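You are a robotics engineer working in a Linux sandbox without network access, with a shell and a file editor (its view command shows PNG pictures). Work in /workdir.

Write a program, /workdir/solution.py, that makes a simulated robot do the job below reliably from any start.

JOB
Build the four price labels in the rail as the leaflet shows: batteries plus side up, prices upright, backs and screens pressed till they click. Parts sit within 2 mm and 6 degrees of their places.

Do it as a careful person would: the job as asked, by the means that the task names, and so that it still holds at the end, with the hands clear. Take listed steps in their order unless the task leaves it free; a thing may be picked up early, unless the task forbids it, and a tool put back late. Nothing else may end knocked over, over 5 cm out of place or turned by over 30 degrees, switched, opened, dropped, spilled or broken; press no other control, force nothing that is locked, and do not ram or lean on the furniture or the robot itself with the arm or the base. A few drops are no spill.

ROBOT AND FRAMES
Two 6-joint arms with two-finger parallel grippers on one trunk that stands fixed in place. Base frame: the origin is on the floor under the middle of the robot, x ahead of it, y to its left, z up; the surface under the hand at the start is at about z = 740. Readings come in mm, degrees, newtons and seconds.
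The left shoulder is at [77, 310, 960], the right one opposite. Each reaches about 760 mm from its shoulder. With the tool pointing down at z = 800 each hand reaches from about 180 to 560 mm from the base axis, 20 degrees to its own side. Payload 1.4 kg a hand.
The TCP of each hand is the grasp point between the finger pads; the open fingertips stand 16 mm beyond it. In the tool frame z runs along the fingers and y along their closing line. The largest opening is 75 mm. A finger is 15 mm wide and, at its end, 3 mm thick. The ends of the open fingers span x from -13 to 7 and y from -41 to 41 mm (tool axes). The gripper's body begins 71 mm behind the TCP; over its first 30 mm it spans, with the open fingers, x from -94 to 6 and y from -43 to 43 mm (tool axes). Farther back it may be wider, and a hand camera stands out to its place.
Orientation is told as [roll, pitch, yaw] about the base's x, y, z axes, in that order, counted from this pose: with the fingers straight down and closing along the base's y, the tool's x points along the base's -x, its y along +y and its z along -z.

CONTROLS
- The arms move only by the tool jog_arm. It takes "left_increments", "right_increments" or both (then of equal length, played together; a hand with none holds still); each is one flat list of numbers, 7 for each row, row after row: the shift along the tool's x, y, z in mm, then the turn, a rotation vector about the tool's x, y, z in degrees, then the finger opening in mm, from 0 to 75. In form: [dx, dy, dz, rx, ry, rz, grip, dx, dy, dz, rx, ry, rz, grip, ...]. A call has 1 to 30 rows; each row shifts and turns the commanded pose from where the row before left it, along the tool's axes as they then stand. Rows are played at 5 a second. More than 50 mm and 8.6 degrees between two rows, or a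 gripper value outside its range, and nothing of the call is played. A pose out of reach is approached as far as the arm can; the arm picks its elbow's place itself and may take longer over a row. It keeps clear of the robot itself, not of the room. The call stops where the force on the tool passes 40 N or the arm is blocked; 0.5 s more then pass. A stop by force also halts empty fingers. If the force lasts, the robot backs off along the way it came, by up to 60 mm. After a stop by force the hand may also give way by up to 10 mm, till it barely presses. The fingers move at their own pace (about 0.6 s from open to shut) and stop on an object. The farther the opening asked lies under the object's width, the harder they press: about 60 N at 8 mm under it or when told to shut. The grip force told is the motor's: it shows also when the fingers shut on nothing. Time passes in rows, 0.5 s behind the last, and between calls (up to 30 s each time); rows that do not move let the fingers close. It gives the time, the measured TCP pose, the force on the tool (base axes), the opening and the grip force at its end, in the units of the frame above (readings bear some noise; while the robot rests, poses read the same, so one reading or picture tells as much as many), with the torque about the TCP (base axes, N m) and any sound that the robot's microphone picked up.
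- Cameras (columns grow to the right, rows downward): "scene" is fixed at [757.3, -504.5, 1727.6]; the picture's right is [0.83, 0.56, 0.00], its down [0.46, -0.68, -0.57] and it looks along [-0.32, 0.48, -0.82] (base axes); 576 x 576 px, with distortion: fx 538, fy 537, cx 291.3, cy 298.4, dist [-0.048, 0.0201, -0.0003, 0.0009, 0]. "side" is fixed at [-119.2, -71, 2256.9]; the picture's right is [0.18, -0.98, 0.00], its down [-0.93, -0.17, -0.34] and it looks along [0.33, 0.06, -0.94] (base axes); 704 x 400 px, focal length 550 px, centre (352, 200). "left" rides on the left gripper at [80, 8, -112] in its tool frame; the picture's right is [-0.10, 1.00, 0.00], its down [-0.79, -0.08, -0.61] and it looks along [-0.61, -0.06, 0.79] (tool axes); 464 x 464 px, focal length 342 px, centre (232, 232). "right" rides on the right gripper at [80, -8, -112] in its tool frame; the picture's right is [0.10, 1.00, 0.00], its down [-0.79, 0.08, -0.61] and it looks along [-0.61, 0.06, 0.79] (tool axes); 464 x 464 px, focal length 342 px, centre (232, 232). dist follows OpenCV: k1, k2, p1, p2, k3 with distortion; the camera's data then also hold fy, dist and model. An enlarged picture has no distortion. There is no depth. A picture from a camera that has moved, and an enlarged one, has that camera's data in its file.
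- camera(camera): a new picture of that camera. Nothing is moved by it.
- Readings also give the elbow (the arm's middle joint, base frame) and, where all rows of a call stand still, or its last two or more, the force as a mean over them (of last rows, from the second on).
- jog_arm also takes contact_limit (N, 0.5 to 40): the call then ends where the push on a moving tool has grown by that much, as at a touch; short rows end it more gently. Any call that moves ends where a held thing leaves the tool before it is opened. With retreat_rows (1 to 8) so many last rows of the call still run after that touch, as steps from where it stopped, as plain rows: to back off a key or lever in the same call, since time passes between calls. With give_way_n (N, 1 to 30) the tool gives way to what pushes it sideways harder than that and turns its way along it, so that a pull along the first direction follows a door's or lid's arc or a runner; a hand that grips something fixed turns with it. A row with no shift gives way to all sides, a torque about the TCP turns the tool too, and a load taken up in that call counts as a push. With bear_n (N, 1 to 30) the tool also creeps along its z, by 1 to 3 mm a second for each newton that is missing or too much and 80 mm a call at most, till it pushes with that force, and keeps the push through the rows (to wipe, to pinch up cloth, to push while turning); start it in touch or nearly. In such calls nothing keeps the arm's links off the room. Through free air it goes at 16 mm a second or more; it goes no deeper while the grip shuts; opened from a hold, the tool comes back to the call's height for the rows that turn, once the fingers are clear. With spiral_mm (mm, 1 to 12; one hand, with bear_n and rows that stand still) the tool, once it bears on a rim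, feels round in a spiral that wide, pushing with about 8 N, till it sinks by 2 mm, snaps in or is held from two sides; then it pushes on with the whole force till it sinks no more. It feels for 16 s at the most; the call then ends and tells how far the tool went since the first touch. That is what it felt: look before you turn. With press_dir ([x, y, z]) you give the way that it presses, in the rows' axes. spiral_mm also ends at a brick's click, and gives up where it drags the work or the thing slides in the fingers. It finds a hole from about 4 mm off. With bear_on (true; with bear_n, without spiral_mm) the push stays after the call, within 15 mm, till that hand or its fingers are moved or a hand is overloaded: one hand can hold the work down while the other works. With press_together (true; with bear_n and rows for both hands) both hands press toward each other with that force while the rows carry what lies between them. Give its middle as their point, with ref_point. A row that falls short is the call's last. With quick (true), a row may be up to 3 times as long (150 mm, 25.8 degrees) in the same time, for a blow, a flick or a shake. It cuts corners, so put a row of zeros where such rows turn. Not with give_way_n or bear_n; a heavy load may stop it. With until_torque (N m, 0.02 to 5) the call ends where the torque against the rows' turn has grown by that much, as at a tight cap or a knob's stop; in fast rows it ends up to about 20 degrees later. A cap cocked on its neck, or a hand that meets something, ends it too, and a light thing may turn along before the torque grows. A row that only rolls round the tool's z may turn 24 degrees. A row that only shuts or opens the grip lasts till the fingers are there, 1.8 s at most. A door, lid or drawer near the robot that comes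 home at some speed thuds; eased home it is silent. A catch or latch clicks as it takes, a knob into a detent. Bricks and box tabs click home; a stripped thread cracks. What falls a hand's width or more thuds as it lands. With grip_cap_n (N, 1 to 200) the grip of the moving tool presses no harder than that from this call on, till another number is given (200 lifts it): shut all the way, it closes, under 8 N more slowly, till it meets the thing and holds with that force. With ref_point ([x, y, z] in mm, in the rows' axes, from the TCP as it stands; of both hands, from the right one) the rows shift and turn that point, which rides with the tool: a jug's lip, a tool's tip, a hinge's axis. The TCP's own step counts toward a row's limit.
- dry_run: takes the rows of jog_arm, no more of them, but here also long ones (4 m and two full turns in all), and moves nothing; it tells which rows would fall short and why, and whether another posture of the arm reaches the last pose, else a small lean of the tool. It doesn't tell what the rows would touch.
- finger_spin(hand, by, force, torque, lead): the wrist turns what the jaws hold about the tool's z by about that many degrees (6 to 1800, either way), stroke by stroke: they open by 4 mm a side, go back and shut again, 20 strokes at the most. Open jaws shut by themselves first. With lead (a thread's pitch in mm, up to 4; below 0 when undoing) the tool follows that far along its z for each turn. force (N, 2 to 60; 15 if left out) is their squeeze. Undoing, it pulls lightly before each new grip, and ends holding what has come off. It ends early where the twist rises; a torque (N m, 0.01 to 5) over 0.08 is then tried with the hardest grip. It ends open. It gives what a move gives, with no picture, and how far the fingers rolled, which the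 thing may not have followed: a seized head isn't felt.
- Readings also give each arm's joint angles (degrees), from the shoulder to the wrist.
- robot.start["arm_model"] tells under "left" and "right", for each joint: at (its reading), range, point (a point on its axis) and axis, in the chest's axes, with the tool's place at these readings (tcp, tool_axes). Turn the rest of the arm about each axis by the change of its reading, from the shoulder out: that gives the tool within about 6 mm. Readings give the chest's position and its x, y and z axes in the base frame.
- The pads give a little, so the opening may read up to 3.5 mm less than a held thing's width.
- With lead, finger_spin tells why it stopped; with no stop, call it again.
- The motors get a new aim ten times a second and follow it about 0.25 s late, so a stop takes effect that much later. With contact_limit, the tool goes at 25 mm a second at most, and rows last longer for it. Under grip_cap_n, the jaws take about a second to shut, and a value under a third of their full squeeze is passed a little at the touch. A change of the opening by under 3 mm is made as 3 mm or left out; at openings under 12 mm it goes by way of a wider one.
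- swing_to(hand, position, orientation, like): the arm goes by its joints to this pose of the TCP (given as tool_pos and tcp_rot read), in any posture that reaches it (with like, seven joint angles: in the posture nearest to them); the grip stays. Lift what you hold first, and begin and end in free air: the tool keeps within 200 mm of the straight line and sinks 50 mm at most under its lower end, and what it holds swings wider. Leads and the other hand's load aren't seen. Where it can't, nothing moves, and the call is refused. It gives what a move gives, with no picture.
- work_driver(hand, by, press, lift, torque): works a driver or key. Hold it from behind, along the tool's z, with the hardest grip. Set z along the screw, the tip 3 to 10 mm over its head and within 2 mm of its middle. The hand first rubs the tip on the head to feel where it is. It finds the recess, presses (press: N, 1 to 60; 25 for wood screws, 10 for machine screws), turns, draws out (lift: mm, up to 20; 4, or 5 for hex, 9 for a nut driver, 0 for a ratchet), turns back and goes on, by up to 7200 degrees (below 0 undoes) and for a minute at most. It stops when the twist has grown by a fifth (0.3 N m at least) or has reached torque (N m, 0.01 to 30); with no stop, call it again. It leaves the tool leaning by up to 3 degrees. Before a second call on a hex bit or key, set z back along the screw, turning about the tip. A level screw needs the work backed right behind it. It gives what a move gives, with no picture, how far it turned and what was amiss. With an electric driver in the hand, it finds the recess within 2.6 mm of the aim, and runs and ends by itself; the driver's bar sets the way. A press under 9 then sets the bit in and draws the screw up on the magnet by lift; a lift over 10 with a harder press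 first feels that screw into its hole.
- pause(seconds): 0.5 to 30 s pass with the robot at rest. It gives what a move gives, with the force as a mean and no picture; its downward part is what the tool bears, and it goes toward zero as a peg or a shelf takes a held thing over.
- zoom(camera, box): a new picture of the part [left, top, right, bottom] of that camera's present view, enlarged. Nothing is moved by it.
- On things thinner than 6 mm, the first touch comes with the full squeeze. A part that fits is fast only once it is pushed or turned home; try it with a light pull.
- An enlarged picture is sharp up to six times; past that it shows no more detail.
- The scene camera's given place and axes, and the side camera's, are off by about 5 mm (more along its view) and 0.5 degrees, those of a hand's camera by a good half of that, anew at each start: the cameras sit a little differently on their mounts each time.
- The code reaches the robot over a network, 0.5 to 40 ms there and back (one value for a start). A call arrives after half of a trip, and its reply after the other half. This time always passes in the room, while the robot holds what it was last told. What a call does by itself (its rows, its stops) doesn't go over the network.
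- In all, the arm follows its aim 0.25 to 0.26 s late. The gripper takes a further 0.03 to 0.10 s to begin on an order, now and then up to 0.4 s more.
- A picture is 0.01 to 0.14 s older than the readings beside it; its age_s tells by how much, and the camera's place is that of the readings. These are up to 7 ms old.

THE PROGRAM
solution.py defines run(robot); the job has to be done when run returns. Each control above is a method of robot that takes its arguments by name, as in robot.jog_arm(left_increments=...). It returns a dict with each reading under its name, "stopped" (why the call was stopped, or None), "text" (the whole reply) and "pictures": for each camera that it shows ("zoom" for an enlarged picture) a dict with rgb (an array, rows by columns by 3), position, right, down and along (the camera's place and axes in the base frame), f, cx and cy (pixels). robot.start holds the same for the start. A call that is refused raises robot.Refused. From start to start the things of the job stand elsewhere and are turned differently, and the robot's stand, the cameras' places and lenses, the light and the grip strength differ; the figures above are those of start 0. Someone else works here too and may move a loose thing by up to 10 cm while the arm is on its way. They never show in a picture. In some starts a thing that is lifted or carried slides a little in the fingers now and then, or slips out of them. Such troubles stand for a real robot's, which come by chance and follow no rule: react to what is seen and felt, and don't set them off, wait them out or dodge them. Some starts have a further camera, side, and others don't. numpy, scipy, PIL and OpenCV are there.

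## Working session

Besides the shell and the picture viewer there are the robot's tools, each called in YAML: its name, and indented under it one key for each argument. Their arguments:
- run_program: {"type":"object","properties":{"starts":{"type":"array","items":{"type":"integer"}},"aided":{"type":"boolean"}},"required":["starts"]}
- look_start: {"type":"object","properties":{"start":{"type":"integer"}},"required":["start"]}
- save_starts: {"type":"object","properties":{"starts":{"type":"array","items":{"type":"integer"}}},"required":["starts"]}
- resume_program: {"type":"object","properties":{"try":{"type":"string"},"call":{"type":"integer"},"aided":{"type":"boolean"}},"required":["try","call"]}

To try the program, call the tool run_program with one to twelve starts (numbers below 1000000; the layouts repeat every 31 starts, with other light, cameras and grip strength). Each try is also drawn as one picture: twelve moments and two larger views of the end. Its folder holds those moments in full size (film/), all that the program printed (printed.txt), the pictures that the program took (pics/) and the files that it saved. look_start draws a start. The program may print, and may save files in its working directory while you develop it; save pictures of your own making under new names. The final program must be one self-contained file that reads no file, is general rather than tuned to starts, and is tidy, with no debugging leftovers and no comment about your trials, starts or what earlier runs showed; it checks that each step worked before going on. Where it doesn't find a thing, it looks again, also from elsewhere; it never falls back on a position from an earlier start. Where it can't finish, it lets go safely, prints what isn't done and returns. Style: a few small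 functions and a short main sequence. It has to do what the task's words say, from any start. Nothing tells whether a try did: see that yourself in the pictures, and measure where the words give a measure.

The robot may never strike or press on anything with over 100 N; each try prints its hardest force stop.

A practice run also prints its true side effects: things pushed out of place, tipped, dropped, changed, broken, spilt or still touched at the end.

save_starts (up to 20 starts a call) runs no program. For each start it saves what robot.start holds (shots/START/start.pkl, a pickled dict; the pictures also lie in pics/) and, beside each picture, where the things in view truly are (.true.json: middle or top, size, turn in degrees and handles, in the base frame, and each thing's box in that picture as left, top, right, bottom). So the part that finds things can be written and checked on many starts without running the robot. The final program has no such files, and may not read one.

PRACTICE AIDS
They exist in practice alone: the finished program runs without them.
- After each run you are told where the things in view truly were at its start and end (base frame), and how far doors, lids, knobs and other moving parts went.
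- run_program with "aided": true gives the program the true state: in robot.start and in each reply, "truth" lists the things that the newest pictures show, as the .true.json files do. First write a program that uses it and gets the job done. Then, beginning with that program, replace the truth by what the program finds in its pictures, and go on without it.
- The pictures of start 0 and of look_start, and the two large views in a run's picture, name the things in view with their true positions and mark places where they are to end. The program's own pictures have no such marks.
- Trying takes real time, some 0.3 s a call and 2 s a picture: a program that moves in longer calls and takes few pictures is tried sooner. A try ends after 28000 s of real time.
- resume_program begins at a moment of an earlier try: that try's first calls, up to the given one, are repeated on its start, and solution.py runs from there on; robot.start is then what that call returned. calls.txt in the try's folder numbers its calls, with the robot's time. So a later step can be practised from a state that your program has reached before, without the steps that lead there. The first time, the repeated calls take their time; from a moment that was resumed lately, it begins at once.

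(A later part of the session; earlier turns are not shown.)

```bash
cd /workdir; ls; cat build.sh; wc -l src/*.py dev/*.py; cat src/a_geometry.py src/b_shapes.py
```

```text
build.sh
dev
pics
runs
shots
solution.py
src
start0
tmp
#!/bin/bash
# joins the sections into dev/main.py
cd /workdir; cat src/*.py > dev/main.py
    81 src/a_geometry.py
   126 src/b_shapes.py
   151 src/ca_vision.py
    83 src/cc_spot.py
   210 src/d_arm.py
   405 src/f_job.py
    43 dev/ba.py
    32 dev/geo.py
    95 dev/harness.py
    42 dev/kin.py
  1056 dev/main.py
    56 dev/rig.py
   111 dev/vis.py
    13 dev/viz.py
  2504 total
"""Build the four price labels in the rail: first the backs, then the batteries, then the screens."""
import re
from functools import lru_cache
from itertools import product

import cv2
import numpy as np
from scipy.spatial import ConvexHull
from scipy.spatial.transform import Rotation


class Mishap(Exception):
    """A step did not come out as it should; the things named have to be looked for again."""

    def __init__(self, message, *lost):
        super().__init__(message)
        self.lost = lost


# ---------------------------------------------------------------- poses (4 x 4 matrices, mm)

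def pose(axes=np.eye(3), place=(0, 0, 0)):
    T = np.eye(4)
    T[:3, :3], T[:3, 3] = axes, place
    return T


def shift(x=0, y=0, z=0):
    return pose(place=(x, y, z))


def turn(axis, degrees):
    i, j = {"x": (1, 2), "y": (2, 0), "z": (0, 1)}[axis]
    T, angle = np.eye(4), np.radians(degrees)
    T[i, i] = T[j, j] = np.cos(angle)
    T[j, i], T[i, j] = np.sin(angle), -np.sin(angle)
    return T


def inv(T):
    return pose(T[:3, :3].T, -T[:3, :3].T @ T[:3, 3])


def apply(T, points):
    return points @ T[:3, :3].T + T[:3, 3]


def twist(v):
    """The pose of a shift and a rotation vector in degrees."""
    return pose(Rotation.from_rotvec(v[3:], degrees=True).as_matrix(), v[:3])


def untwist(T):
    return np.r_[T[:3, 3], Rotation.from_matrix(T[:3, :3]).as_rotvec(degrees=True)]


def heading(v):
    return np.degrees(np.arctan2(v[1], v[0]))


def unit(v):
    return v / np.linalg.norm(v, axis=-1, keepdims=True)


def grid(*axes):
    return np.array(list(product(*axes)), float)


def span(size):
    return -size / 2, size / 2


def box(length, width, low, high):
    return grid(span(length), span(width), (low, high))


def cylinder(radius, low, high, x=0):
    return np.array([(x + radius * np.cos(a), radius * np.sin(a), z)
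                     for a in np.radians(range(0, 360, 12)) for z in (low, high)])


# ---------------------------------------------------------------- models of the things

class Shape:
    """Convex solids, each given as (corners, edge radius), with sample points along their edges."""

    def __init__(self, solids, step=1.5):
        self.solids, self.corners = solids, np.vstack([corners for corners, _ in solids])
        self.planes, rows = [], []
        for index, (corners, radius) in enumerate(solids):
            hull = ConvexHull(corners)
            normals = hull.equations[:, :3]
            self.planes.append(np.unique(hull.equations.round(6), axis=0))
            for (face, corner), other in np.ndenumerate(hull.neighbors):
                one, two = normals[face], normals[other]
                if other > face and one @ two < 0.94:
                    a, b = corners[np.delete(hull.simplices[face], corner)]
                    count = max(1, int(np.linalg.norm(b - a) / step))
                    core = a - radius * (one + two) / (1 + one @ two)
                    rows += [np.r_[core + (b - a) * (k + 0.5) / count, unit(b - a), one, two, radius, index]
                             for k in range(count)]
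        self.points, self.tangents, self.one, self.two, self.radius, self.solid = np.hsplit(
            np.array(rows), (3, 6, 9, 12, 13))

    def joined(self, other, place):
        return Shape(self.solids + [(apply(place, corners), radius) for corners, radius in other.solids])

    def distance(self, points):
        return np.min([(points @ p[:, :3].T + p[:, 3]).max(1) for p in self.planes], 0)

    def hides(self, points, eye, margin, owner=-1):
        """Which of the points lie behind a solid, grown by the margin, other than their own."""
        hidden = np.zeros(len(points), bool)
        for index, planes in enumerate(self.planes):
            rate = (eye - points) @ planes[:, :3].T + 1e-9
            cross = (margin - points @ planes[:, :3].T - planes[:, 3]) / rate
            enter, leave = np.where(rate < 0, cross, 0).max(1), np.where(rate > 0, cross, 1).min(1)
            hidden |= (enter.clip(0, None) < leave.clip(None, 1)) & (owner != index)
        return hidden

    def outline(self, eye):
        """Where the edges show from this eye, and which of them face it."""
        ray, middle = unit(eye - self.points), unit(self.one + self.two)
        one, two = (ray * self.one).sum(1), (ray * self.two).sum(1)
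        rim = unit(np.cross(self.tangents, ray))
        rim *= np.sign((rim * middle).sum(1, keepdims=True))
        return self.points + self.radius * np.where((one * two < 0)[:, None], rim, middle), np.maximum(one, two) > 0.02


TABLE = 740
LABELS = {"green": (64, -150), "white": (88, -46), "red": (52, 52), "yellow": (76, 144)}  # length, place in the rail
POSTS = (-90, -30, 30, 90)  # along the battery board
POST_TOP = 17
TOP = {"back": 15, "battery": 5, "screen": 12}  # height of a part's upper face
WIDTH = {"back": 44, "battery": 24.5, "screen": 44}
SEAT = {"back": 16, "battery": 31, "screen": 31}  # height of its underside in the finished label
RIM = {"back": 6, "battery": 5, "screen": 6}  # height of the guides round its seat


def rail_shape():
    solids = [(box(400, 80, 0, 10), 2), (box(391.2, 57.8, 8, 16), 1.3)]
    wall = [(0.4, 16), (0.4, 20), (2.3, 22), (3.9, 22), (3.9, 16)]
    for (length, at), side in product(LABELS.values(), (1, -1)):
        solids.append((np.array([(at + x, side * (22 + d), z) for x in span(length + 8) for d, z in wall]), 0))
        solids.append((np.array([(at + side * (length / 2 + d), y, z) for y in span(45) for d, z in wall]), 0))
    return Shape(solids, 2)


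def back_shape(length):
    rib = apply(shift(length / 2 - 4.9), np.r_[box(4, 38.2, 15, 19), box(4, 34.5, 19, 21)])
    clip = np.array([(x, y, z) for y in span(7.8) for x, z in ((12.55, 18), (14, 20), (15.5, 20), (15.5, 18))])
    return Shape([(box(length + 0.1, 44.3, 0.3, 15), 1.5)] + [(apply(turn("z", a), rib), 0) for a in (0, 180)]
                 + [(apply(turn("z", a), clip), 0) for a in (-36, 0, 36, 144, 180, 216)])


def screen_shape(length):
    return Shape([(box(length, 44, 0, 12), 0.8)], 1)


def battery_shape():
    return Shape([(cylinder(12.25, 0, 5), 0.3)])


def board_shape():
    return Shape([(box(250, 36, 0, 7), 0.7)] + [(cylinder(8.4, 7, POST_TOP, x), 0) for x in POSTS], 2)


def leaflet_shape():
    return Shape([(np.r_[box(420, 193, 0, 1), grid(span(420), [55], [262])], 0)], 5)


def fingers(gap, sections):
    """The corners of both fingers from sections of (z, least x, thickness)."""
    one = np.vstack([grid((x, 6.4), (gap / 2, gap / 2 + thickness), [z]) for z, x, thickness in sections])
    return [(one, 0), (one * (1, -1, 1), 0)]


FINGER = [(15.6, -4.7, 2.8), (-2, -20.2, 5.9), (-50, -55, 34)]


@lru_cache(None)
def hand_shape(gap):
    body, camera = grid((-90, 6), (-68, 68), (-96, -66)), grid((74, 102), (-16, 16), (-134, -106))
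    return Shape(fingers(gap, FINGER[:2]) + fingers(gap, FINGER[1:]) + [(body, 0), (camera, 0)], 12)


class Thing:
    """Something on the table; its pose is that of the middle of its underside."""

    def __init__(self, kind, shape, colour=None):
        self.kind, self.shape, self.colour = kind, shape, colour
        self.put(None)

    def put(self, place, base=None):
        """Note its pose, None if that is not known, and the thing that it lies on, None for the table."""
        self.base, self.place = base, inv(base.pose) @ place if base else place

    @property
    def pose(self):
        if self.base is None:
            return self.place
        return None if self.base.pose is None else self.base.pose @ self.place

    def __str__(self):
        return f"{self.colour} label's {self.kind}" if self.kind in TOP else self.kind
```

```bash
cd /workdir; cat src/ca_vision.py src/cc_spot.py
```

```text
# ---------------------------------------------------------------- fitting models to pictures

def sample(image, pixels):
    pixels = pixels.astype(np.float32)
    return cv2.remap(image, pixels[..., 0], pixels[..., 1], cv2.INTER_LINEAR, borderMode=cv2.BORDER_REPLICATE)


def camera_pose(picture):
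    axes = Rotation.from_matrix(np.c_[picture["right"], picture["down"], picture["along"]])
    return pose(axes.as_matrix(), picture["position"])


class View:
    """A picture with its camera's pose and what stands in its way, as (shape, pose, margin)."""

    def __init__(self, picture, camera, blockers):
        self.rgb, self.focal, self.camera, self.blockers = picture["rgb"], picture["f"], camera, blockers
        self.centre = np.array([picture["cx"], picture["cy"]]) - 0.5
        self.soft = cv2.GaussianBlur(np.sqrt(self.rgb.astype(np.float32) / 255), (0, 0), 0.8)

    def pixels(self, points):
        seen = apply(inv(self.camera), points)
        return seen[..., :2] / np.maximum(seen[..., 2:], 1) * self.focal + self.centre

    def colours(self, points):
        return sample(self.rgb, self.pixels(points).reshape(len(points), -1, 2)).reshape(points.shape).astype(float)

    def window(self, points):
        """The square part of the picture round these points."""
        pixels, size = self.pixels(points), np.array(self.rgb.shape[1::-1])
        side = np.clip(np.ptp(pixels, axis=0).max(), size.max() / 6, size.min())
        corner = np.clip((pixels.min(0) + pixels.max(0) - side) / 2, 0, size - side)
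        return [int(value) for value in (*corner, *(corner + side))]

    def scale(self, point):
        return self.focal / np.linalg.norm(point - self.camera[:3, 3])

    def shows(self, points, but=None):
        pixels = self.pixels(points)
        shown = ((pixels > 2) & (pixels < np.array(self.rgb.shape[1::-1]) - 3)).all(-1)
        for shape, place, margin in self.blockers:
            if shape is not but:
                local = inv(place)
                shown[shown] = ~shape.hides(apply(local, points[shown]), apply(local, self.camera[:3, 3]), margin)
        return shown

    def edges(self, shape, place):
        """The visible edge points of a shape and their directions, in its own frame."""
        eye = apply(inv(place), self.camera[:3, 3])
        points, shown = shape.outline(eye)
        shown[shown] = self.shows(apply(place, points[shown]), shape)
        shown[shown] = ~shape.hides(points[shown], eye, -0.15, shape.solid[shown, 0])
        return points[shown], shape.tangents[shown]

    def project(self, place, points, tangents):
        """The pixels of edge points, their directions and their shares of the edges' length in the picture."""
        pixels = self.pixels(apply(place, points))
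        along = self.pixels(apply(place, points + 0.1 * tangents)) - pixels + 1e-9
        lengths = np.linalg.norm(along, axis=1)
        return pixels, unit(along), lengths / lengths.sum()

    def nearest_edges(self, pixels, along, reach):
        """Across each pixel: the direction searched, the way to the nearest edge and that edge's weight."""
        across = along @ [[0, 1], [-1, 0]]
        steps = np.arange(-int(2 * reach) - 3, int(2 * reach) + 4)
        profile = sum(sample(self.soft, (pixels + k * along)[:, None] + steps[:, None] * across[:, None])
                      for k in (-3, -1.5, 0, 1.5, 3)) / 5
        slope = np.linalg.norm(profile[:, 2:] - profile[:, :-2], axis=2)
        a, b, c, steps = slope[:, :-2], slope[:, 1:-1], slope[:, 2:], steps[2:-2]
        merit = (b >= a) * (b > c) * b / (b + 0.04) * np.exp(-0.5 * (steps / reach) ** 2)
        top = np.arange(len(pixels)), merit.argmax(1)
        a, b, c, found = a[top], b[top], c[top], merit[top] > 0
        offset = steps[top[1]] + found * 0.5 * (a - c) / np.minimum(a - 2 * b + c, -1e-6)
        return across, offset, found * b ** 2 / (b ** 2 + 0.03 ** 2)


def refine(view, shape, guess, doubt, reaches=(3, 2, 1.4, 1, 0.7, 0.5, 0.5)):
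    """Pull a shape's edges onto the picture's; gives its pose and the share of the edges that match."""
    prior, change, place, pivot = np.diag(1 / np.square(doubt)), np.zeros(6), guess, None
    for number, reach in enumerate(reaches):
        if number % 2 == 0:
            points, tangents = view.edges(shape, place)
        if len(points) < 12:
            return guess, 0
        pivot = shift(*points.mean(0)) if pivot is None else pivot
        reach = max(1.3, reach * view.scale((guess @ pivot)[:3, 3]))
        pixels, along, share = view.project(place, points, tangents)
        across, offset, weight = view.nearest_edges(pixels, along, reach)
        weight *= share * len(share)
        nudged = [apply(guess @ pivot @ twist(change + e) @ inv(pivot), points) for e in np.eye(6) * 1e-3]
        slopes = ((view.pixels(np.array(nudged)) - pixels) * across).sum(2) / 1e-3
        step = np.zeros(6)
        for _ in range(4):
            trust = weight / (1 + ((offset - step @ slopes) / (0.6 * reach)) ** 2) ** 2 / (1.5 * reach) ** 2
            step = np.linalg.solve(slopes * trust @ slopes.T + prior, slopes @ (trust * offset) - prior @ change)
        change += step
        place = guess @ pivot @ twist(change) @ inv(pivot)
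    return place, np.mean(weight * np.exp(-0.5 * ((offset - step @ slopes) / (0.6 * reach)) ** 2))


def search(view, shape, guess, reach, turns, step, keep=5):
    """The likeliest poses of a shape when it is slid in its own plane and turned by each of the turns."""
    points, tangents = view.edges(shape, guess)
    if len(points) < 12:
        return []
    chosen = np.searchsorted(view.project(guess, points, tangents)[2].cumsum(), np.linspace(0.002, 0.998, 250))
    points, tangents, pivot = points[chosen], tangents[chosen], shift(*points.mean(0))
    gx, gy = cv2.Sobel(view.soft, -1, 1, 0) / 4, cv2.Sobel(view.soft, -1, 0, 1) / 4
    grain = np.stack([(gy * gy - gx * gx).sum(2), -2 * (gx * gy).sum(2)], -1)
    grain /= (gx * gx + gy * gy).sum(2, keepdims=True) + 0.04 ** 2
    grain = cv2.GaussianBlur(grain, (0, 0), max(0.7, 0.6 * step * view.scale((guess @ pivot)[:3, 3])))
    steps = np.arange(-reach, reach + step / 2, step)
    slides, found = grid(steps, steps, [0]), []
    for turned in turns:
        place = guess @ pivot @ turned @ inv(pivot)
        dx, dy = view.project(place, points, tangents)[1].T
        pixels = view.pixels(apply(place, points) + (slides @ place[:3, :3].T)[:, None])
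        score = (sample(grain, pixels) * np.c_[dx * dx - dy * dy, 2 * dx * dy]).sum((1, 2)).reshape(len(steps), -1)
        peaks = np.flatnonzero(score == cv2.dilate(score, np.ones((3, 3))))
        found += [(score.flat[k], place @ shift(*slides[k])) for k in peaks]
    return [place for _, place in sorted(found, key=lambda item: -item[0])[:keep]]


def yaws(most, step=2.5):
    return [turn("z", a) for a in np.arange(-most, most + step / 2, step)]


LOOSE = (8, 8, 8, 4, 4, 4)  # doubts about a pose: mm along and degrees about its axes
LEVEL = (8, 8, 8, 0.03, 0.03, 4)
FLAT = (10, 10, 3, 0.1, 0.1, 4)


def fit(view, shape, guess, reach=0, turns=(np.eye(4),), doubt=LOOSE, step=1.2):
    starts = search(view, shape, guess, reach, turns, step) if reach else [guess]
    return best([(guess, 0)] + [refine(view, shape, start, doubt) for start in starts])


def best(fits):
    return max(fits, key=lambda result: result[1])


def refit(view, shape, place, doubt):
    """Fit once more from nearer, farther, steeper and flatter, in case a first fit has caught the wrong edges."""
    points = view.edges(shape, place)[0]
    middle = apply(place, points.mean(0) if len(points) else np.zeros(3))
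    ray, pitch = middle - view.camera[:3, 3], 4 * view.camera[:3, 0] * (doubt[3] > 1)
    moves = [shift(*middle + depth * ray) @ twist(np.r_[0, 0, 0, lean * pitch]) @ shift(*-middle)
             for depth, lean in product((-0.06, 0, 0.06), (-1, 0, 1) if pitch.any() else (0,))]
    return best(fit(view, shape, move @ place, 5, doubt=doubt) for move in moves)


# ---------------------------------------------------------------- recognising things

PAINTS = {"green": (-0.65, 0.8), "red": (1, 0.17), "yellow": (0.19, 1.2), "wood": (0.16, 0.26)}  # log of r/g and g/b
CELL = 3
FIELD = np.dstack(np.meshgrid(range(150, 850, CELL), range(-640, 660, CELL), [TABLE + 10])).astype(float)


def patches(view):
    """The patches of each paint on the table, as (paint, pose, length, width)."""
    shown = view.shows(FIELD)
    if not shown.any():
        return []
    logs = np.log(view.colours(FIELD) + 6)
    logs = (logs - np.median(logs[shown], 0)) * shown[..., None]
    tint, light = -np.diff(logs), np.clip(128 + 60 * logs.mean(2), 0, 255).astype(np.uint8)
    strength, found = np.linalg.norm(tint, axis=2), []
    masks = {name: (tint @ unit(np.array(paint)) > 0.975 * strength) & (strength > (0.18 if name == "wood" else 0.25))
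             for name, paint in PAINTS.items()}
    masks["white"] = (light > cv2.medianBlur(light, 51) + 15.0) & (strength < 0.12)
    for name, mask in masks.items():
        mask = cv2.morphologyEx(mask.astype(np.uint8), cv2.MORPH_CLOSE, np.ones((3, 3)))
        for contour in cv2.findContours(mask, cv2.RETR_EXTERNAL, cv2.CHAIN_APPROX_SIMPLE)[0]:
            middle, (a, b), angle = cv2.minAreaRect(FIELD[contour[:, 0, 1], contour[:, 0, 0], :2].astype(np.float32))
            found.append((name, shift(*middle, TABLE) @ turn("z", angle + 90 * (a < b)), max(a, b), min(a, b)))
    return found


def sweep(view, shape, x, headings):
    """The best fit of a large thing anywhere in front of the robot."""
    return best(fit(view, shape, shift(x, 0, TABLE) @ turn("z", a), 190, yaws(15, 3), FLAT, 5) for a in headings)


def rim_paint(view, part, place):
    """The colour of a back's or screen's upper face along its long sides."""
    points = grid(np.linspace(-0.3, 0.3, 15) * LABELS[part.colour][0], span(38.5), [TOP[part.kind]])
    tint = -np.diff(np.log(np.median(view.colours(apply(place, points)), 0) + 6))
    return min(LABELS, key=lambda name: np.linalg.norm(tint - np.array(PAINTS.get(name, (0, 0))) / 2))


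def lettering(view, place):
    """How dark a screen's price is on its paper, and how much more the print looks upright than upside down."""
    rows = np.arange(-16, 16.1, 0.5)
    grey = view.colours(apply(place, grid(range(-11, 12), rows, [TOP["screen"]]))).mean(1).reshape(-1, len(rows))
    ink = 1 - grey.mean(0) / np.percentile(grey, 90)
    lines = sum(1.0 * (low <= rows) * (rows <= high) for low, high in ((-14.5, -10.5), (-7.5, 5.5), (7.5, 15)))
    return ink[np.abs(rows) < 5].mean(), ink @ (lines - lines[::-1]) / np.abs(lines - lines[::-1]).sum()


def recognise(view, thing, guess, doubt):
    """The pose of a thing near a guess, face up and the right way round; None if it is not there."""
    if thing.kind == "rail":
        fits = [fit(view, thing.shape, guess @ turn("z", a), 15, yaws(2.5), doubt, 2) for a in (0, 180)]
        (_, other), (place, match) = sorted(fits, key=lambda result: result[1])
        return place if match > max(0.42, other + 0.05) else None
    if thing.kind == "board":
        place, match = fit(view, thing.shape, guess, 30, yaws(5), doubt, 2)
        return place if match > 0.5 else None
    place, match = fit(view, thing.shape, guess, 16, yaws(90, 5), doubt, 2)
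    dark, upright = lettering(view, place)
    face_up = dark > 0.28 and abs(upright) > 0.06 if thing.kind == "screen" else dark < 0.28
    if match > 0.55 and face_up and rim_paint(view, thing, place) == thing.colour:
        return place @ turn("z", 180 * (thing.kind == "screen" and upright < 0))
    return None


class Camera:
    """A camera that stands apart from the hands."""
    doubt = FLAT

    def __init__(self, robot, name):
        self.robot, self.name = robot, name

    def look(self, things=(), window=None):
        """A view through the camera, or through a window of its picture."""
        reply = self.robot.zoom(camera=self.name, box=window) if window else self.robot.camera(camera=self.name)
        picture, = reply["pictures"].values()
        blockers = [(thing.shape, thing.pose, 0.5) for thing in things if thing.pose is not None]
        return View(picture, camera_pose(picture), blockers)

    def level(self, place, expected=None):
        return np.eye(4)
```

```bash
cd /workdir; cat src/d_arm.py; cat dev/harness.py
```

```text
# ---------------------------------------------------------------- the arms

DOWN = turn("y", 180)  # the tool pointing down
SHOULDERS = {"left": (60, 300, 960), "right": (60, -300, 960)}
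# The joints: base, shoulder, elbow, wrist pitch, wrist roll and spin, each with its place and axis.
LINKS = [((0, 0, 0), "z"), ((20, 0, 0), "y"), ((0, 0, 264), "y"), ((-60, 0, 245), "y"), ((0, 0, 74), "x"), ((0, 0, 0), "z")]
FLANGE = shift(44, 0, 166.3)
LIMITS = np.array([(-120, -80, 40, -82, -82, -110), (120, 110, 165, 82, 82, 110)])
WRIST = grid((-105, -35, 33), (-32, 32), (-32, 32, 70))[[0, 1, 3, 4, *range(6, 18)]]  # in the frame of the roll joint
# What an arm has to keep clear of: the robot's deck, both shoulders and the other hand at its home.
ROBOT = {hand: Shape([(grid((-200, 163), (-430, 430), (TABLE, 875)), 0),
                      *((grid((0, 125), (y - 40, y + 40), (TABLE, 1070)), 0) for y in (300, -300)),
                      (grid((110, 340), (-side * 245, -side * 420), (945, 1300)), 0)], 500)
         for hand, side in (("left", 1), ("right", -1))}
STIFFNESS = np.array([80, 80, 80, 10, 10, 10]) * 1000  # N mm per radian
FRICTION = np.array([0.3, 1.3, 0.7, 0.9, 0.65, 0.8])  # degrees by which a turning joint trails its aim
RISE = 20  # how far over a pose an approach to it begins
SIDESTEP = np.array([0.6, 0, 0.7, -0.7, 1.3, -1.3])  # keeps every joint turning during an approach


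def frames(hand, joints):
    chain = [shift(*SHOULDERS[hand])]
    for (place, axis), angle in zip(LINKS, joints):
        chain.append(chain[-1] @ shift(*place) @ turn(axis, angle))
    return chain[1:] + [chain[-1] @ FLANGE]


def forward(hand, joints):
    return frames(hand, joints)[-1]


def inverse(hand, tool):
    wrist = (tool @ inv(FLANGE))[:3, 3] - SHOULDERS[hand]
    base = heading(wrist)
    pitch, roll, spin = Rotation.from_matrix((turn("z", -base) @ tool)[:3, :3]).as_euler("YXZ", degrees=True)
    out, up = np.hypot(*wrist[:2]) - 20 - 74 * np.sin(np.radians(pitch)), wrist[2] - 74 * np.cos(np.radians(pitch))
    upper, fore = 264, np.hypot(60, 245)
    bend = np.arccos(np.clip((out ** 2 + up ** 2 - upper ** 2 - fore ** 2) / (2 * upper * fore), -1, 1))
    shoulder = heading((up, out)) - heading((upper + fore * np.cos(bend), fore * np.sin(bend)))
    elbow = np.degrees(bend) + heading((245, 60))
    return np.array([base, shoulder, elbow, pitch % 360 - shoulder - elbow, roll, spin])


def jacobian(hand, joints, point):
    """The motion of a point on the tool (mm and radians) for a radian of each joint."""
    axes = [(T[:3, "xyz".index(axis)], T[:3, 3]) for T, (_, axis) in zip(frames(hand, joints), LINKS)]
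    return np.array([np.r_[np.cross(axis, point - origin), axis] for axis, origin in axes]).T


def hull(hand, tool, gap):
    """Points all over the hand and the wrist."""
    return np.r_[apply(tool, hand_shape(round(gap)).points), apply(frames(hand, inverse(hand, tool))[4], WRIST)]


def leeway(hand, tool):
    """By how many degrees the joints stay within their limits at this pose, or by how many mm the hand off the robot."""
    joints = inverse(hand, tool)
    spare = min((joints - LIMITS[0]).min(), (LIMITS[1] - joints).min())
    return spare if spare < -10 else min(spare, ROBOT[hand].distance(hull(hand, tool, 60)).min())


class Arm(Camera):
    """One arm with its camera, driven in joint angles so that the joints' friction and give can be made up for."""
    doubt = (10, 10, 20, 4, 4, 4)

    def __init__(self, robot, hand):
        super().__init__(robot, hand)
        self.hand, self.gap, self.held = hand, 75, None
        self.zero = np.zeros(6)  # what the joints' readings lack
        self.trail = np.zeros(6)  # how far the aim leads the joints
        self.sag = np.zeros(6)  # the part of that lead which is not friction
        self.note(robot.start)
        self.aim, self.goal, self.adrift, self.snapped, self.fault = self.read, self.joints, True, False, None
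        self.mount = inv(self.read) @ camera_pose(robot.start["pictures"][hand])

    @property
    def joints(self):
        return inverse(self.hand, self.read) + self.zero

    @property
    def pose(self):
        return forward(self.hand, self.joints)

    def note(self, reply):
        self.reply, self.opening = reply, reply[self.hand + "_finger_gap"]
        axes = Rotation.from_euler("xyz", reply[self.hand + "_tcp_rot"], degrees=True).as_matrix()
        self.read = pose(axes, reply[self.hand + "_tool_pos"]) @ DOWN

    def swing(self, tool):
        """Let the robot find its own way to a pose, after which the aim is known."""
        joints = inverse(self.hand, tool) - self.zero
        aim, sign = forward(self.hand, joints), np.sign(SHOULDERS[self.hand][1])
        like = [-sign * joints[0], joints[1], 0, joints[2], joints[3], 90 - sign * joints[4], -sign * joints[5]]
        angles = Rotation.from_matrix((aim @ DOWN)[:3, :3]).as_euler("xyz", degrees=True)
        self.note(self.robot.swing_to(hand=self.hand, position=aim[:3, 3].tolist(), orientation=angles.tolist(),
                                      like=[float(a) for a in like]))
        self.aim, self.goal, self.adrift = aim, joints + self.zero, False

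    def jog(self, rows, **options):
        self.note(self.robot.jog_arm(**{self.hand + "_increments": rows}, **options))
        for sound in re.findall(r"\b(snap|pop)\b", self.reply["text"].partition("heard:")[2]):
            self.snapped = sound == "snap"
        self.fault = self.reply["stopped"] or "out of reach" in self.reply["text"] and "fell short"
        if self.fault or options:
            self.aim, self.goal, self.adrift = self.read, self.joints, True

    def play(self, aims):
        """Send the joints' aims as rows."""
        rows = []
        for joints in aims:
            target = forward(self.hand, joints - self.zero)
            way = untwist(inv(self.aim) @ target)
            count = int(max(np.linalg.norm(way[:3]) / 48, np.linalg.norm(way[3:]) / 8.3)) + 1
            for left in range(count, 0, -1):
                step = untwist(inv(self.aim) @ target) / left
                self.aim = self.aim @ twist(step)
                rows += [*step.tolist(), float(self.gap)]
        for first in range(0, len(rows), 210):
            self.jog(rows[first:first + 210])
            if self.fault:
                raise Mishap(f"the {self.hand} arm {self.fault}")

    def lead(self, path):
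        """The aims that make the joints follow a path against their friction."""
        aims = []
        for joints in path:
            way, self.goal = joints - self.goal, joints
            friction = FRICTION + [0, (joints[1] - 42) / 45, 0, 0, 0, 0]  # the shoulder's grows with its load
            self.trail = np.where(np.abs(way) > 0.05, np.sign(way) * friction + self.sag, self.trail)
            aims.append(joints + self.trail)
        return aims

    def line(self, start, end, step):
        """Joint angles along the TCP's straight way between two poses, eased in and out."""
        first, last = inverse(self.hand, start), inverse(self.hand, end)
        way = untwist(inv(start) @ end)
        count = int(max(np.linalg.norm(way[:3]) / step, np.abs(last - first).max() / 7)) + 2
        shares = np.cumsum([1] + [2] * (count - 2) + [1]) / (2 * count - 2)
        return [inverse(self.hand, pose(forward(self.hand, first + share * (last - first))[:3, :3],
                                        start[:3, 3] + share * (end - start)[:3, 3])) for share in shares]

    def move(self, tool, step=20, force=0):
        """Go straight to a pose, bearing down with so many newtons on the way."""
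        self.play([aim + self.give(force) for aim in self.lead(self.line(forward(self.hand, self.goal), tool, step))])

    def approach(self, tool):
        """Come down onto a pose, always the same way, so that what is missed once is made up for next time."""
        end = inverse(self.hand, tool)
        start = inverse(self.hand, shift(z=RISE) @ tool)
        start += SIDESTEP * (-1 if start[2] < end[2] else 1) ** np.array([0, 0, 1, 1, 0, 0])
        self.goal = self.joints
        way_up = self.line(self.pose, forward(self.hand, start), 20)
        self.play(self.lead(way_up + list(np.linspace(start, end, 6))))
        miss = 0.7 * (end - self.joints).clip(-1.5, 1.5)
        self.sag, self.trail = (self.sag + miss).clip(-1.5, 1.5), self.trail + miss

    def give(self, force):
        """By how much the joints' aim has to lead them for a downward push of so many newtons."""
        return np.degrees(-force * jacobian(self.hand, self.joints, self.pose[:3, 3])[2] / STIFFNESS)

    def push(self, stages):
        """Go on through stages of (pose, downward force in N)."""
        self.play([inverse(self.hand, tool) + self.trail + self.give(force) for tool, force in stages])
        self.goal = inverse(self.hand, stages[-1][0])

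    def press(self, tool, most):
        """Press ever harder at this pose until a snap is heard, then ease off."""
        for force in range(10, most + 1, 6):
            if not self.snapped:
                self.push([(tool, force - 3), (tool, force), (tool, force)])
        self.push([(tool, 8), (tool, 0)])

    def feel(self, force):
        """Press straight down, feeling round in a spiral for as long as the held part stands on a rim."""
        self.jog([0, 0, 0, 0, 0, 0, self.gap], bear_n=force, spiral_mm=4, press_dir=(-self.pose[2, :3]).tolist())
        if not self.fault:
            self.aim = forward(self.hand, self.joints - self.zero + self.give(10))

    def grip(self, gap):
        self.gap = gap
        self.play([inverse(self.hand, self.aim) + self.zero] * 3)

    def level(self, place, expected=None):
        """Correct the joints' zero so that a thing seen at this pose lies level on the table, about where expected."""
        before, slopes = self.pose, jacobian(self.hand, self.joints, place[:3, 3])[:5]
        aside, doubt = ((0, 0), 1e9) if expected is None else ((expected - place)[:2, 3], 40000)
        miss = [*aside, TABLE - place[2, 3], place[1, 2], -place[0, 2]]
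        spread = slopes @ slopes.T + np.diag([doubt, doubt, 400, 0.02, 0.02])
        change = np.degrees(slopes.T @ np.linalg.solve(spread, miss))
        self.zero, self.goal = self.zero + change, self.goal + change
        return self.pose @ inv(before)

    def look(self, things=(), window=None):
        view = super().look(things, window)
        view.camera = self.pose @ self.mount
        view.blockers.append((Shape(hand_shape(round(self.opening)).solids[:5], 500), self.pose, 1.5))
        return view

    def calibrate(self):
        """Find where the camera truly sits from the fingertips in its picture."""
        view = self.look(window=[110, 100, 354, 344])
        tips = Shape(fingers(self.opening, FINGER[:2]), 0.5)
        view.blockers = [(Shape(fingers(self.opening, [(-1.5, -20, 6), (-3, -20, 6)]), 50), self.pose, 1)]
        place, match = best(fit(view, tips, self.pose @ shift(z=z), 12, doubt=(8, 8, 8, 0.4, 0.2, 0.4), step=0.8)
                            for z in (-6, 0, 6))
        if match > 0.33:
            self.mount = inv(place) @ view.camera
        return match


"""development wrapper: logging and truth"""
import sys,time,pickle,traceback,builtins
import numpy as np
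import main as M
from main import *
np.set_printoptions(precision=1,suppress=True,linewidth=200)
LOG=[];ROBOT=None;TRUTH={};T0=time.time();OUT=None;NOTES=[]
class Spy:
    def __init__(s,r): s.r=r;s.start=r.start;s.Refused=r.Refused;s.t=0;s.n=0;s.pics=0;s.truth=[];s.take(r.start)
    def take(s,r):
        s.t=r.get('time',s.t)
        if r.get('truth'):
            s.truth=r['truth']
            for t in s.truth:
                if 'coin' not in t['name']: TRUTH[t['name']]=t
    def __getattr__(s,k):
        f=getattr(s.r,k)
        def g(**kw):
            s.n+=1;r=f(**kw);s.take(r);s.pics+=k in('camera','zoom')
            if k not in('camera','zoom'):
                extra=[l for l in r['text'].split('\n') if l and ('out of reach' in l or not l.startswith(('time','left','right','chest','head pan','stopped in','stops so')))]
                if extra or r['stopped']: say('  reply',(r['stopped'] or '')[:130],extra)
            return r
        return g
def say(*a): OUT.write(' '.join(('[%d %.0f] '%(ROBOT.n,ROBOT.t)+' '.join(map(str,a))).split())+'\n');OUT.flush()
def note(*a): say('!!',*a);NOTES.append('%d:'%ROBOT.n+' '.join(map(str,a)).replace("Trying again: ","").replace("label's ","").replace('the ','')[:70])
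def wrap(obj,name,after=None,before=None):
    f=getattr(obj,name)
    def g(*a,**k):
        if before: before(*a,**k)
        r=f(*a,**k)
        if after: after(r,*a,**k)
        return r
    setattr(obj,name,g)
def truth_pose(t): return shift(t['centre'][0],t['centre'][1],t['foot_top_z'][0])@turn('z',t['yaw'])
def name_of(p): return {'rail':'label rail','battery':'coin battery','board':'battery board'}.get(p.kind,f'{p.colour} label {p.kind}' if p.colour else p.kind)
def true_miss(p):
    D=[t for t in ROBOT.truth if t['name']==name_of(p)];r=TRUTH.get('label rail')
    if not D or not r: return None
    seat=truth_pose(r)@shift(LABELS[p.colour][1],0,SEAT[p.kind])
    t=min(D,key=lambda t:np.linalg.norm(t['centre']-seat[:3,3]))
    return np.r_[apply(inv(seat),truth_pose(t)[:3,3]),(t['yaw']-r['yaw']+180)%360-180,t['tilt']]
def true_place(p):
    D=[t for t in ROBOT.truth if t['name']==name_of(p)] if p.kind=='battery' else [TRUTH.get(name_of(p))]
    return [(t['centre'],t['yaw'],t['tilt']) for t in D if t]
def sighted(t):
    E=[e for e in LOG if e['n']==ROBOT.n and e['shape'] is t.shape];e=max(E,key=lambda e:e['match'])
    return '%.2f'%E[0]['match']+('>%.2f'%e['match'] if len(E)>1 else ''),untwist(inv(E[0]['guess'])@e['place'])
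def xy(T): return None if T is None else np.r_[T[:3,3],heading(T[:2,0])]
def start(robot,snap=True):
    global ROBOT,OUT
    ROBOT=Spy(robot);OUT=open('log.txt','w');M.print=note
    def fitted(r,view,shape,guess,*a,**k):
        LOG.append(dict(n=ROBOT.n,view=view,cam=view.camera.copy(),blockers=list(view.blockers),shape=shape,guess=guess,args=a,kw=k,place=r[0],match=r[1],truth=ROBOT.truth))
    wrap(M,'fit',fitted)
    wrap(Arm,'calibrate',lambda r,a:say('calib %.2f'%r,untwist(a.mount)))
    wrap(Arm,'approach',lambda r,a,tool,**k:say('  am',untwist(inv(tool)@a.pose),))
    wrap(Arm,'push',lambda r,a,st:say('  push',st[-1][1],'off',untwist(inv(st[-1][0])@a.pose),'F',a.reply[a.hand+'_contact_force']))
    wrap(Arm,'feel',lambda r,a,f:say('  felt',a.snapped,'F',a.reply[a.hand+'_contact_force']))
    wrap(Arm,'grip',lambda r,a,g:g==0 and say('  grip',a.opening))
    wrap(M,'recognise',lambda r,v,t,g,d:r is not None and say('  found',t,'%.2f'%max(e['match'] for e in LOG if e['n']==ROBOT.n),xy(r),'true',true_place(t)))
    wrap(Bench,'scan',before=lambda b,c:say('scan',c.name,[str(t) for t in b.things if t.pose is None and t.kind!='battery'][:4]))
    wrap(Bench,'sight',lambda r,b,a,v,t,*x:say('  sight',t,*sighted(t),'zero',a.zero))
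    wrap(Bench,'sight_on_base',lambda r,b,a,v,t,*x:say('  on base',t,'%.2f'%LOG[-1]['match'],untwist(inv(LOG[-1]['guess'])@LOG[-1]['place'])))
    wrap(Bench,'sight_held',lambda r,b,a,v,p:say('  held %.2f'%max(e['match'] for e in LOG if e['n']==ROBOT.n),untwist(a.held@DOWN),'over seat',untwist(inv(b.seat(p))@a.pose@a.held),'true',true_miss(p)))
    wrap(Bench,'plan',lambda r,b,p:say('PLAN',p,xy(p.pose),'true',true_place(p),r[0] and (r[0].hand,'tilt %.0f'%np.degrees(np.arccos(-r[1][2,2])),xy(r[2]))))
    wrap(Bench,'plan_drag',lambda r,b,p:(say('  drag',r[0].hand,r[1][:3,3],inverse(r[0].hand,p.pose@r[1]),r[2][:3,3]),NOTES.append('%d:drag'%ROBOT.n)))
    last={};wrap(M,'refine',lambda r,v,s,g,d,*a:d[0]==1 and last.update(r=r,g=g))
    wrap(Bench,'inspect',lambda r,b,a,p:say('  inspect',r,'snapped',a.snapped,'%.2f'%last['r'][1],untwist(inv(last['g'])@last['r'][0]),'true',true_miss(p)))
    wrap(Bench,'press_home',before=lambda b,a,p,g:NOTES.append('%d:press'%ROBOT.n))
    def accepted(r,b,p):
        m=true_miss(p)
        if m is not None and (np.abs(m[:3]).max()>1.8 or m[4]>3 or p.kind=='screen' and abs(m[3])>5): note('WRONG',p,m)
    wrap(Bench,'accept',accepted)
    if snap: wrap(Bench,'advance',before=lambda b,p:snapshot(b))
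    return ROBOT
def finish():
    for e in LOG: e['view'].soft=None
    pickle.dump(LOG,open('fits.pkl','wb'));print('; '.join(NOTES[:14]),'| %d pictures, %.0f s'%(ROBOT.pics,time.time()-T0))
def snapshot(b):
    rs=[(a.reply) for a in b.arms]
    for a in b.arms+b.cameras: a.robot=None
    for a in b.arms: a.reply={k:v for k,v in a.reply.items() if k not in('pictures','truth')}
    pickle.dump(b,open('state_%d.pkl'%ROBOT.n,'wb'))
    for a in b.arms+b.cameras: a.robot=ROBOT
    for a,p in zip(b.arms,rs): a.reply=p
def restore(run,n):
    b=pickle.load(open('/workdir/runs/%s/state_%d.pkl'%(run,n),'rb'));ROBOT.n=n
    for a in b.arms+b.cameras: a.robot=ROBOT
    return b
def whole(robot):
    robot=start(robot)
    try: M.run(robot)
    except Exception: traceback.print_exc(file=OUT);NOTES.insert(0,'CRASH '+traceback.format_exc()[-200:])
    finish()
```

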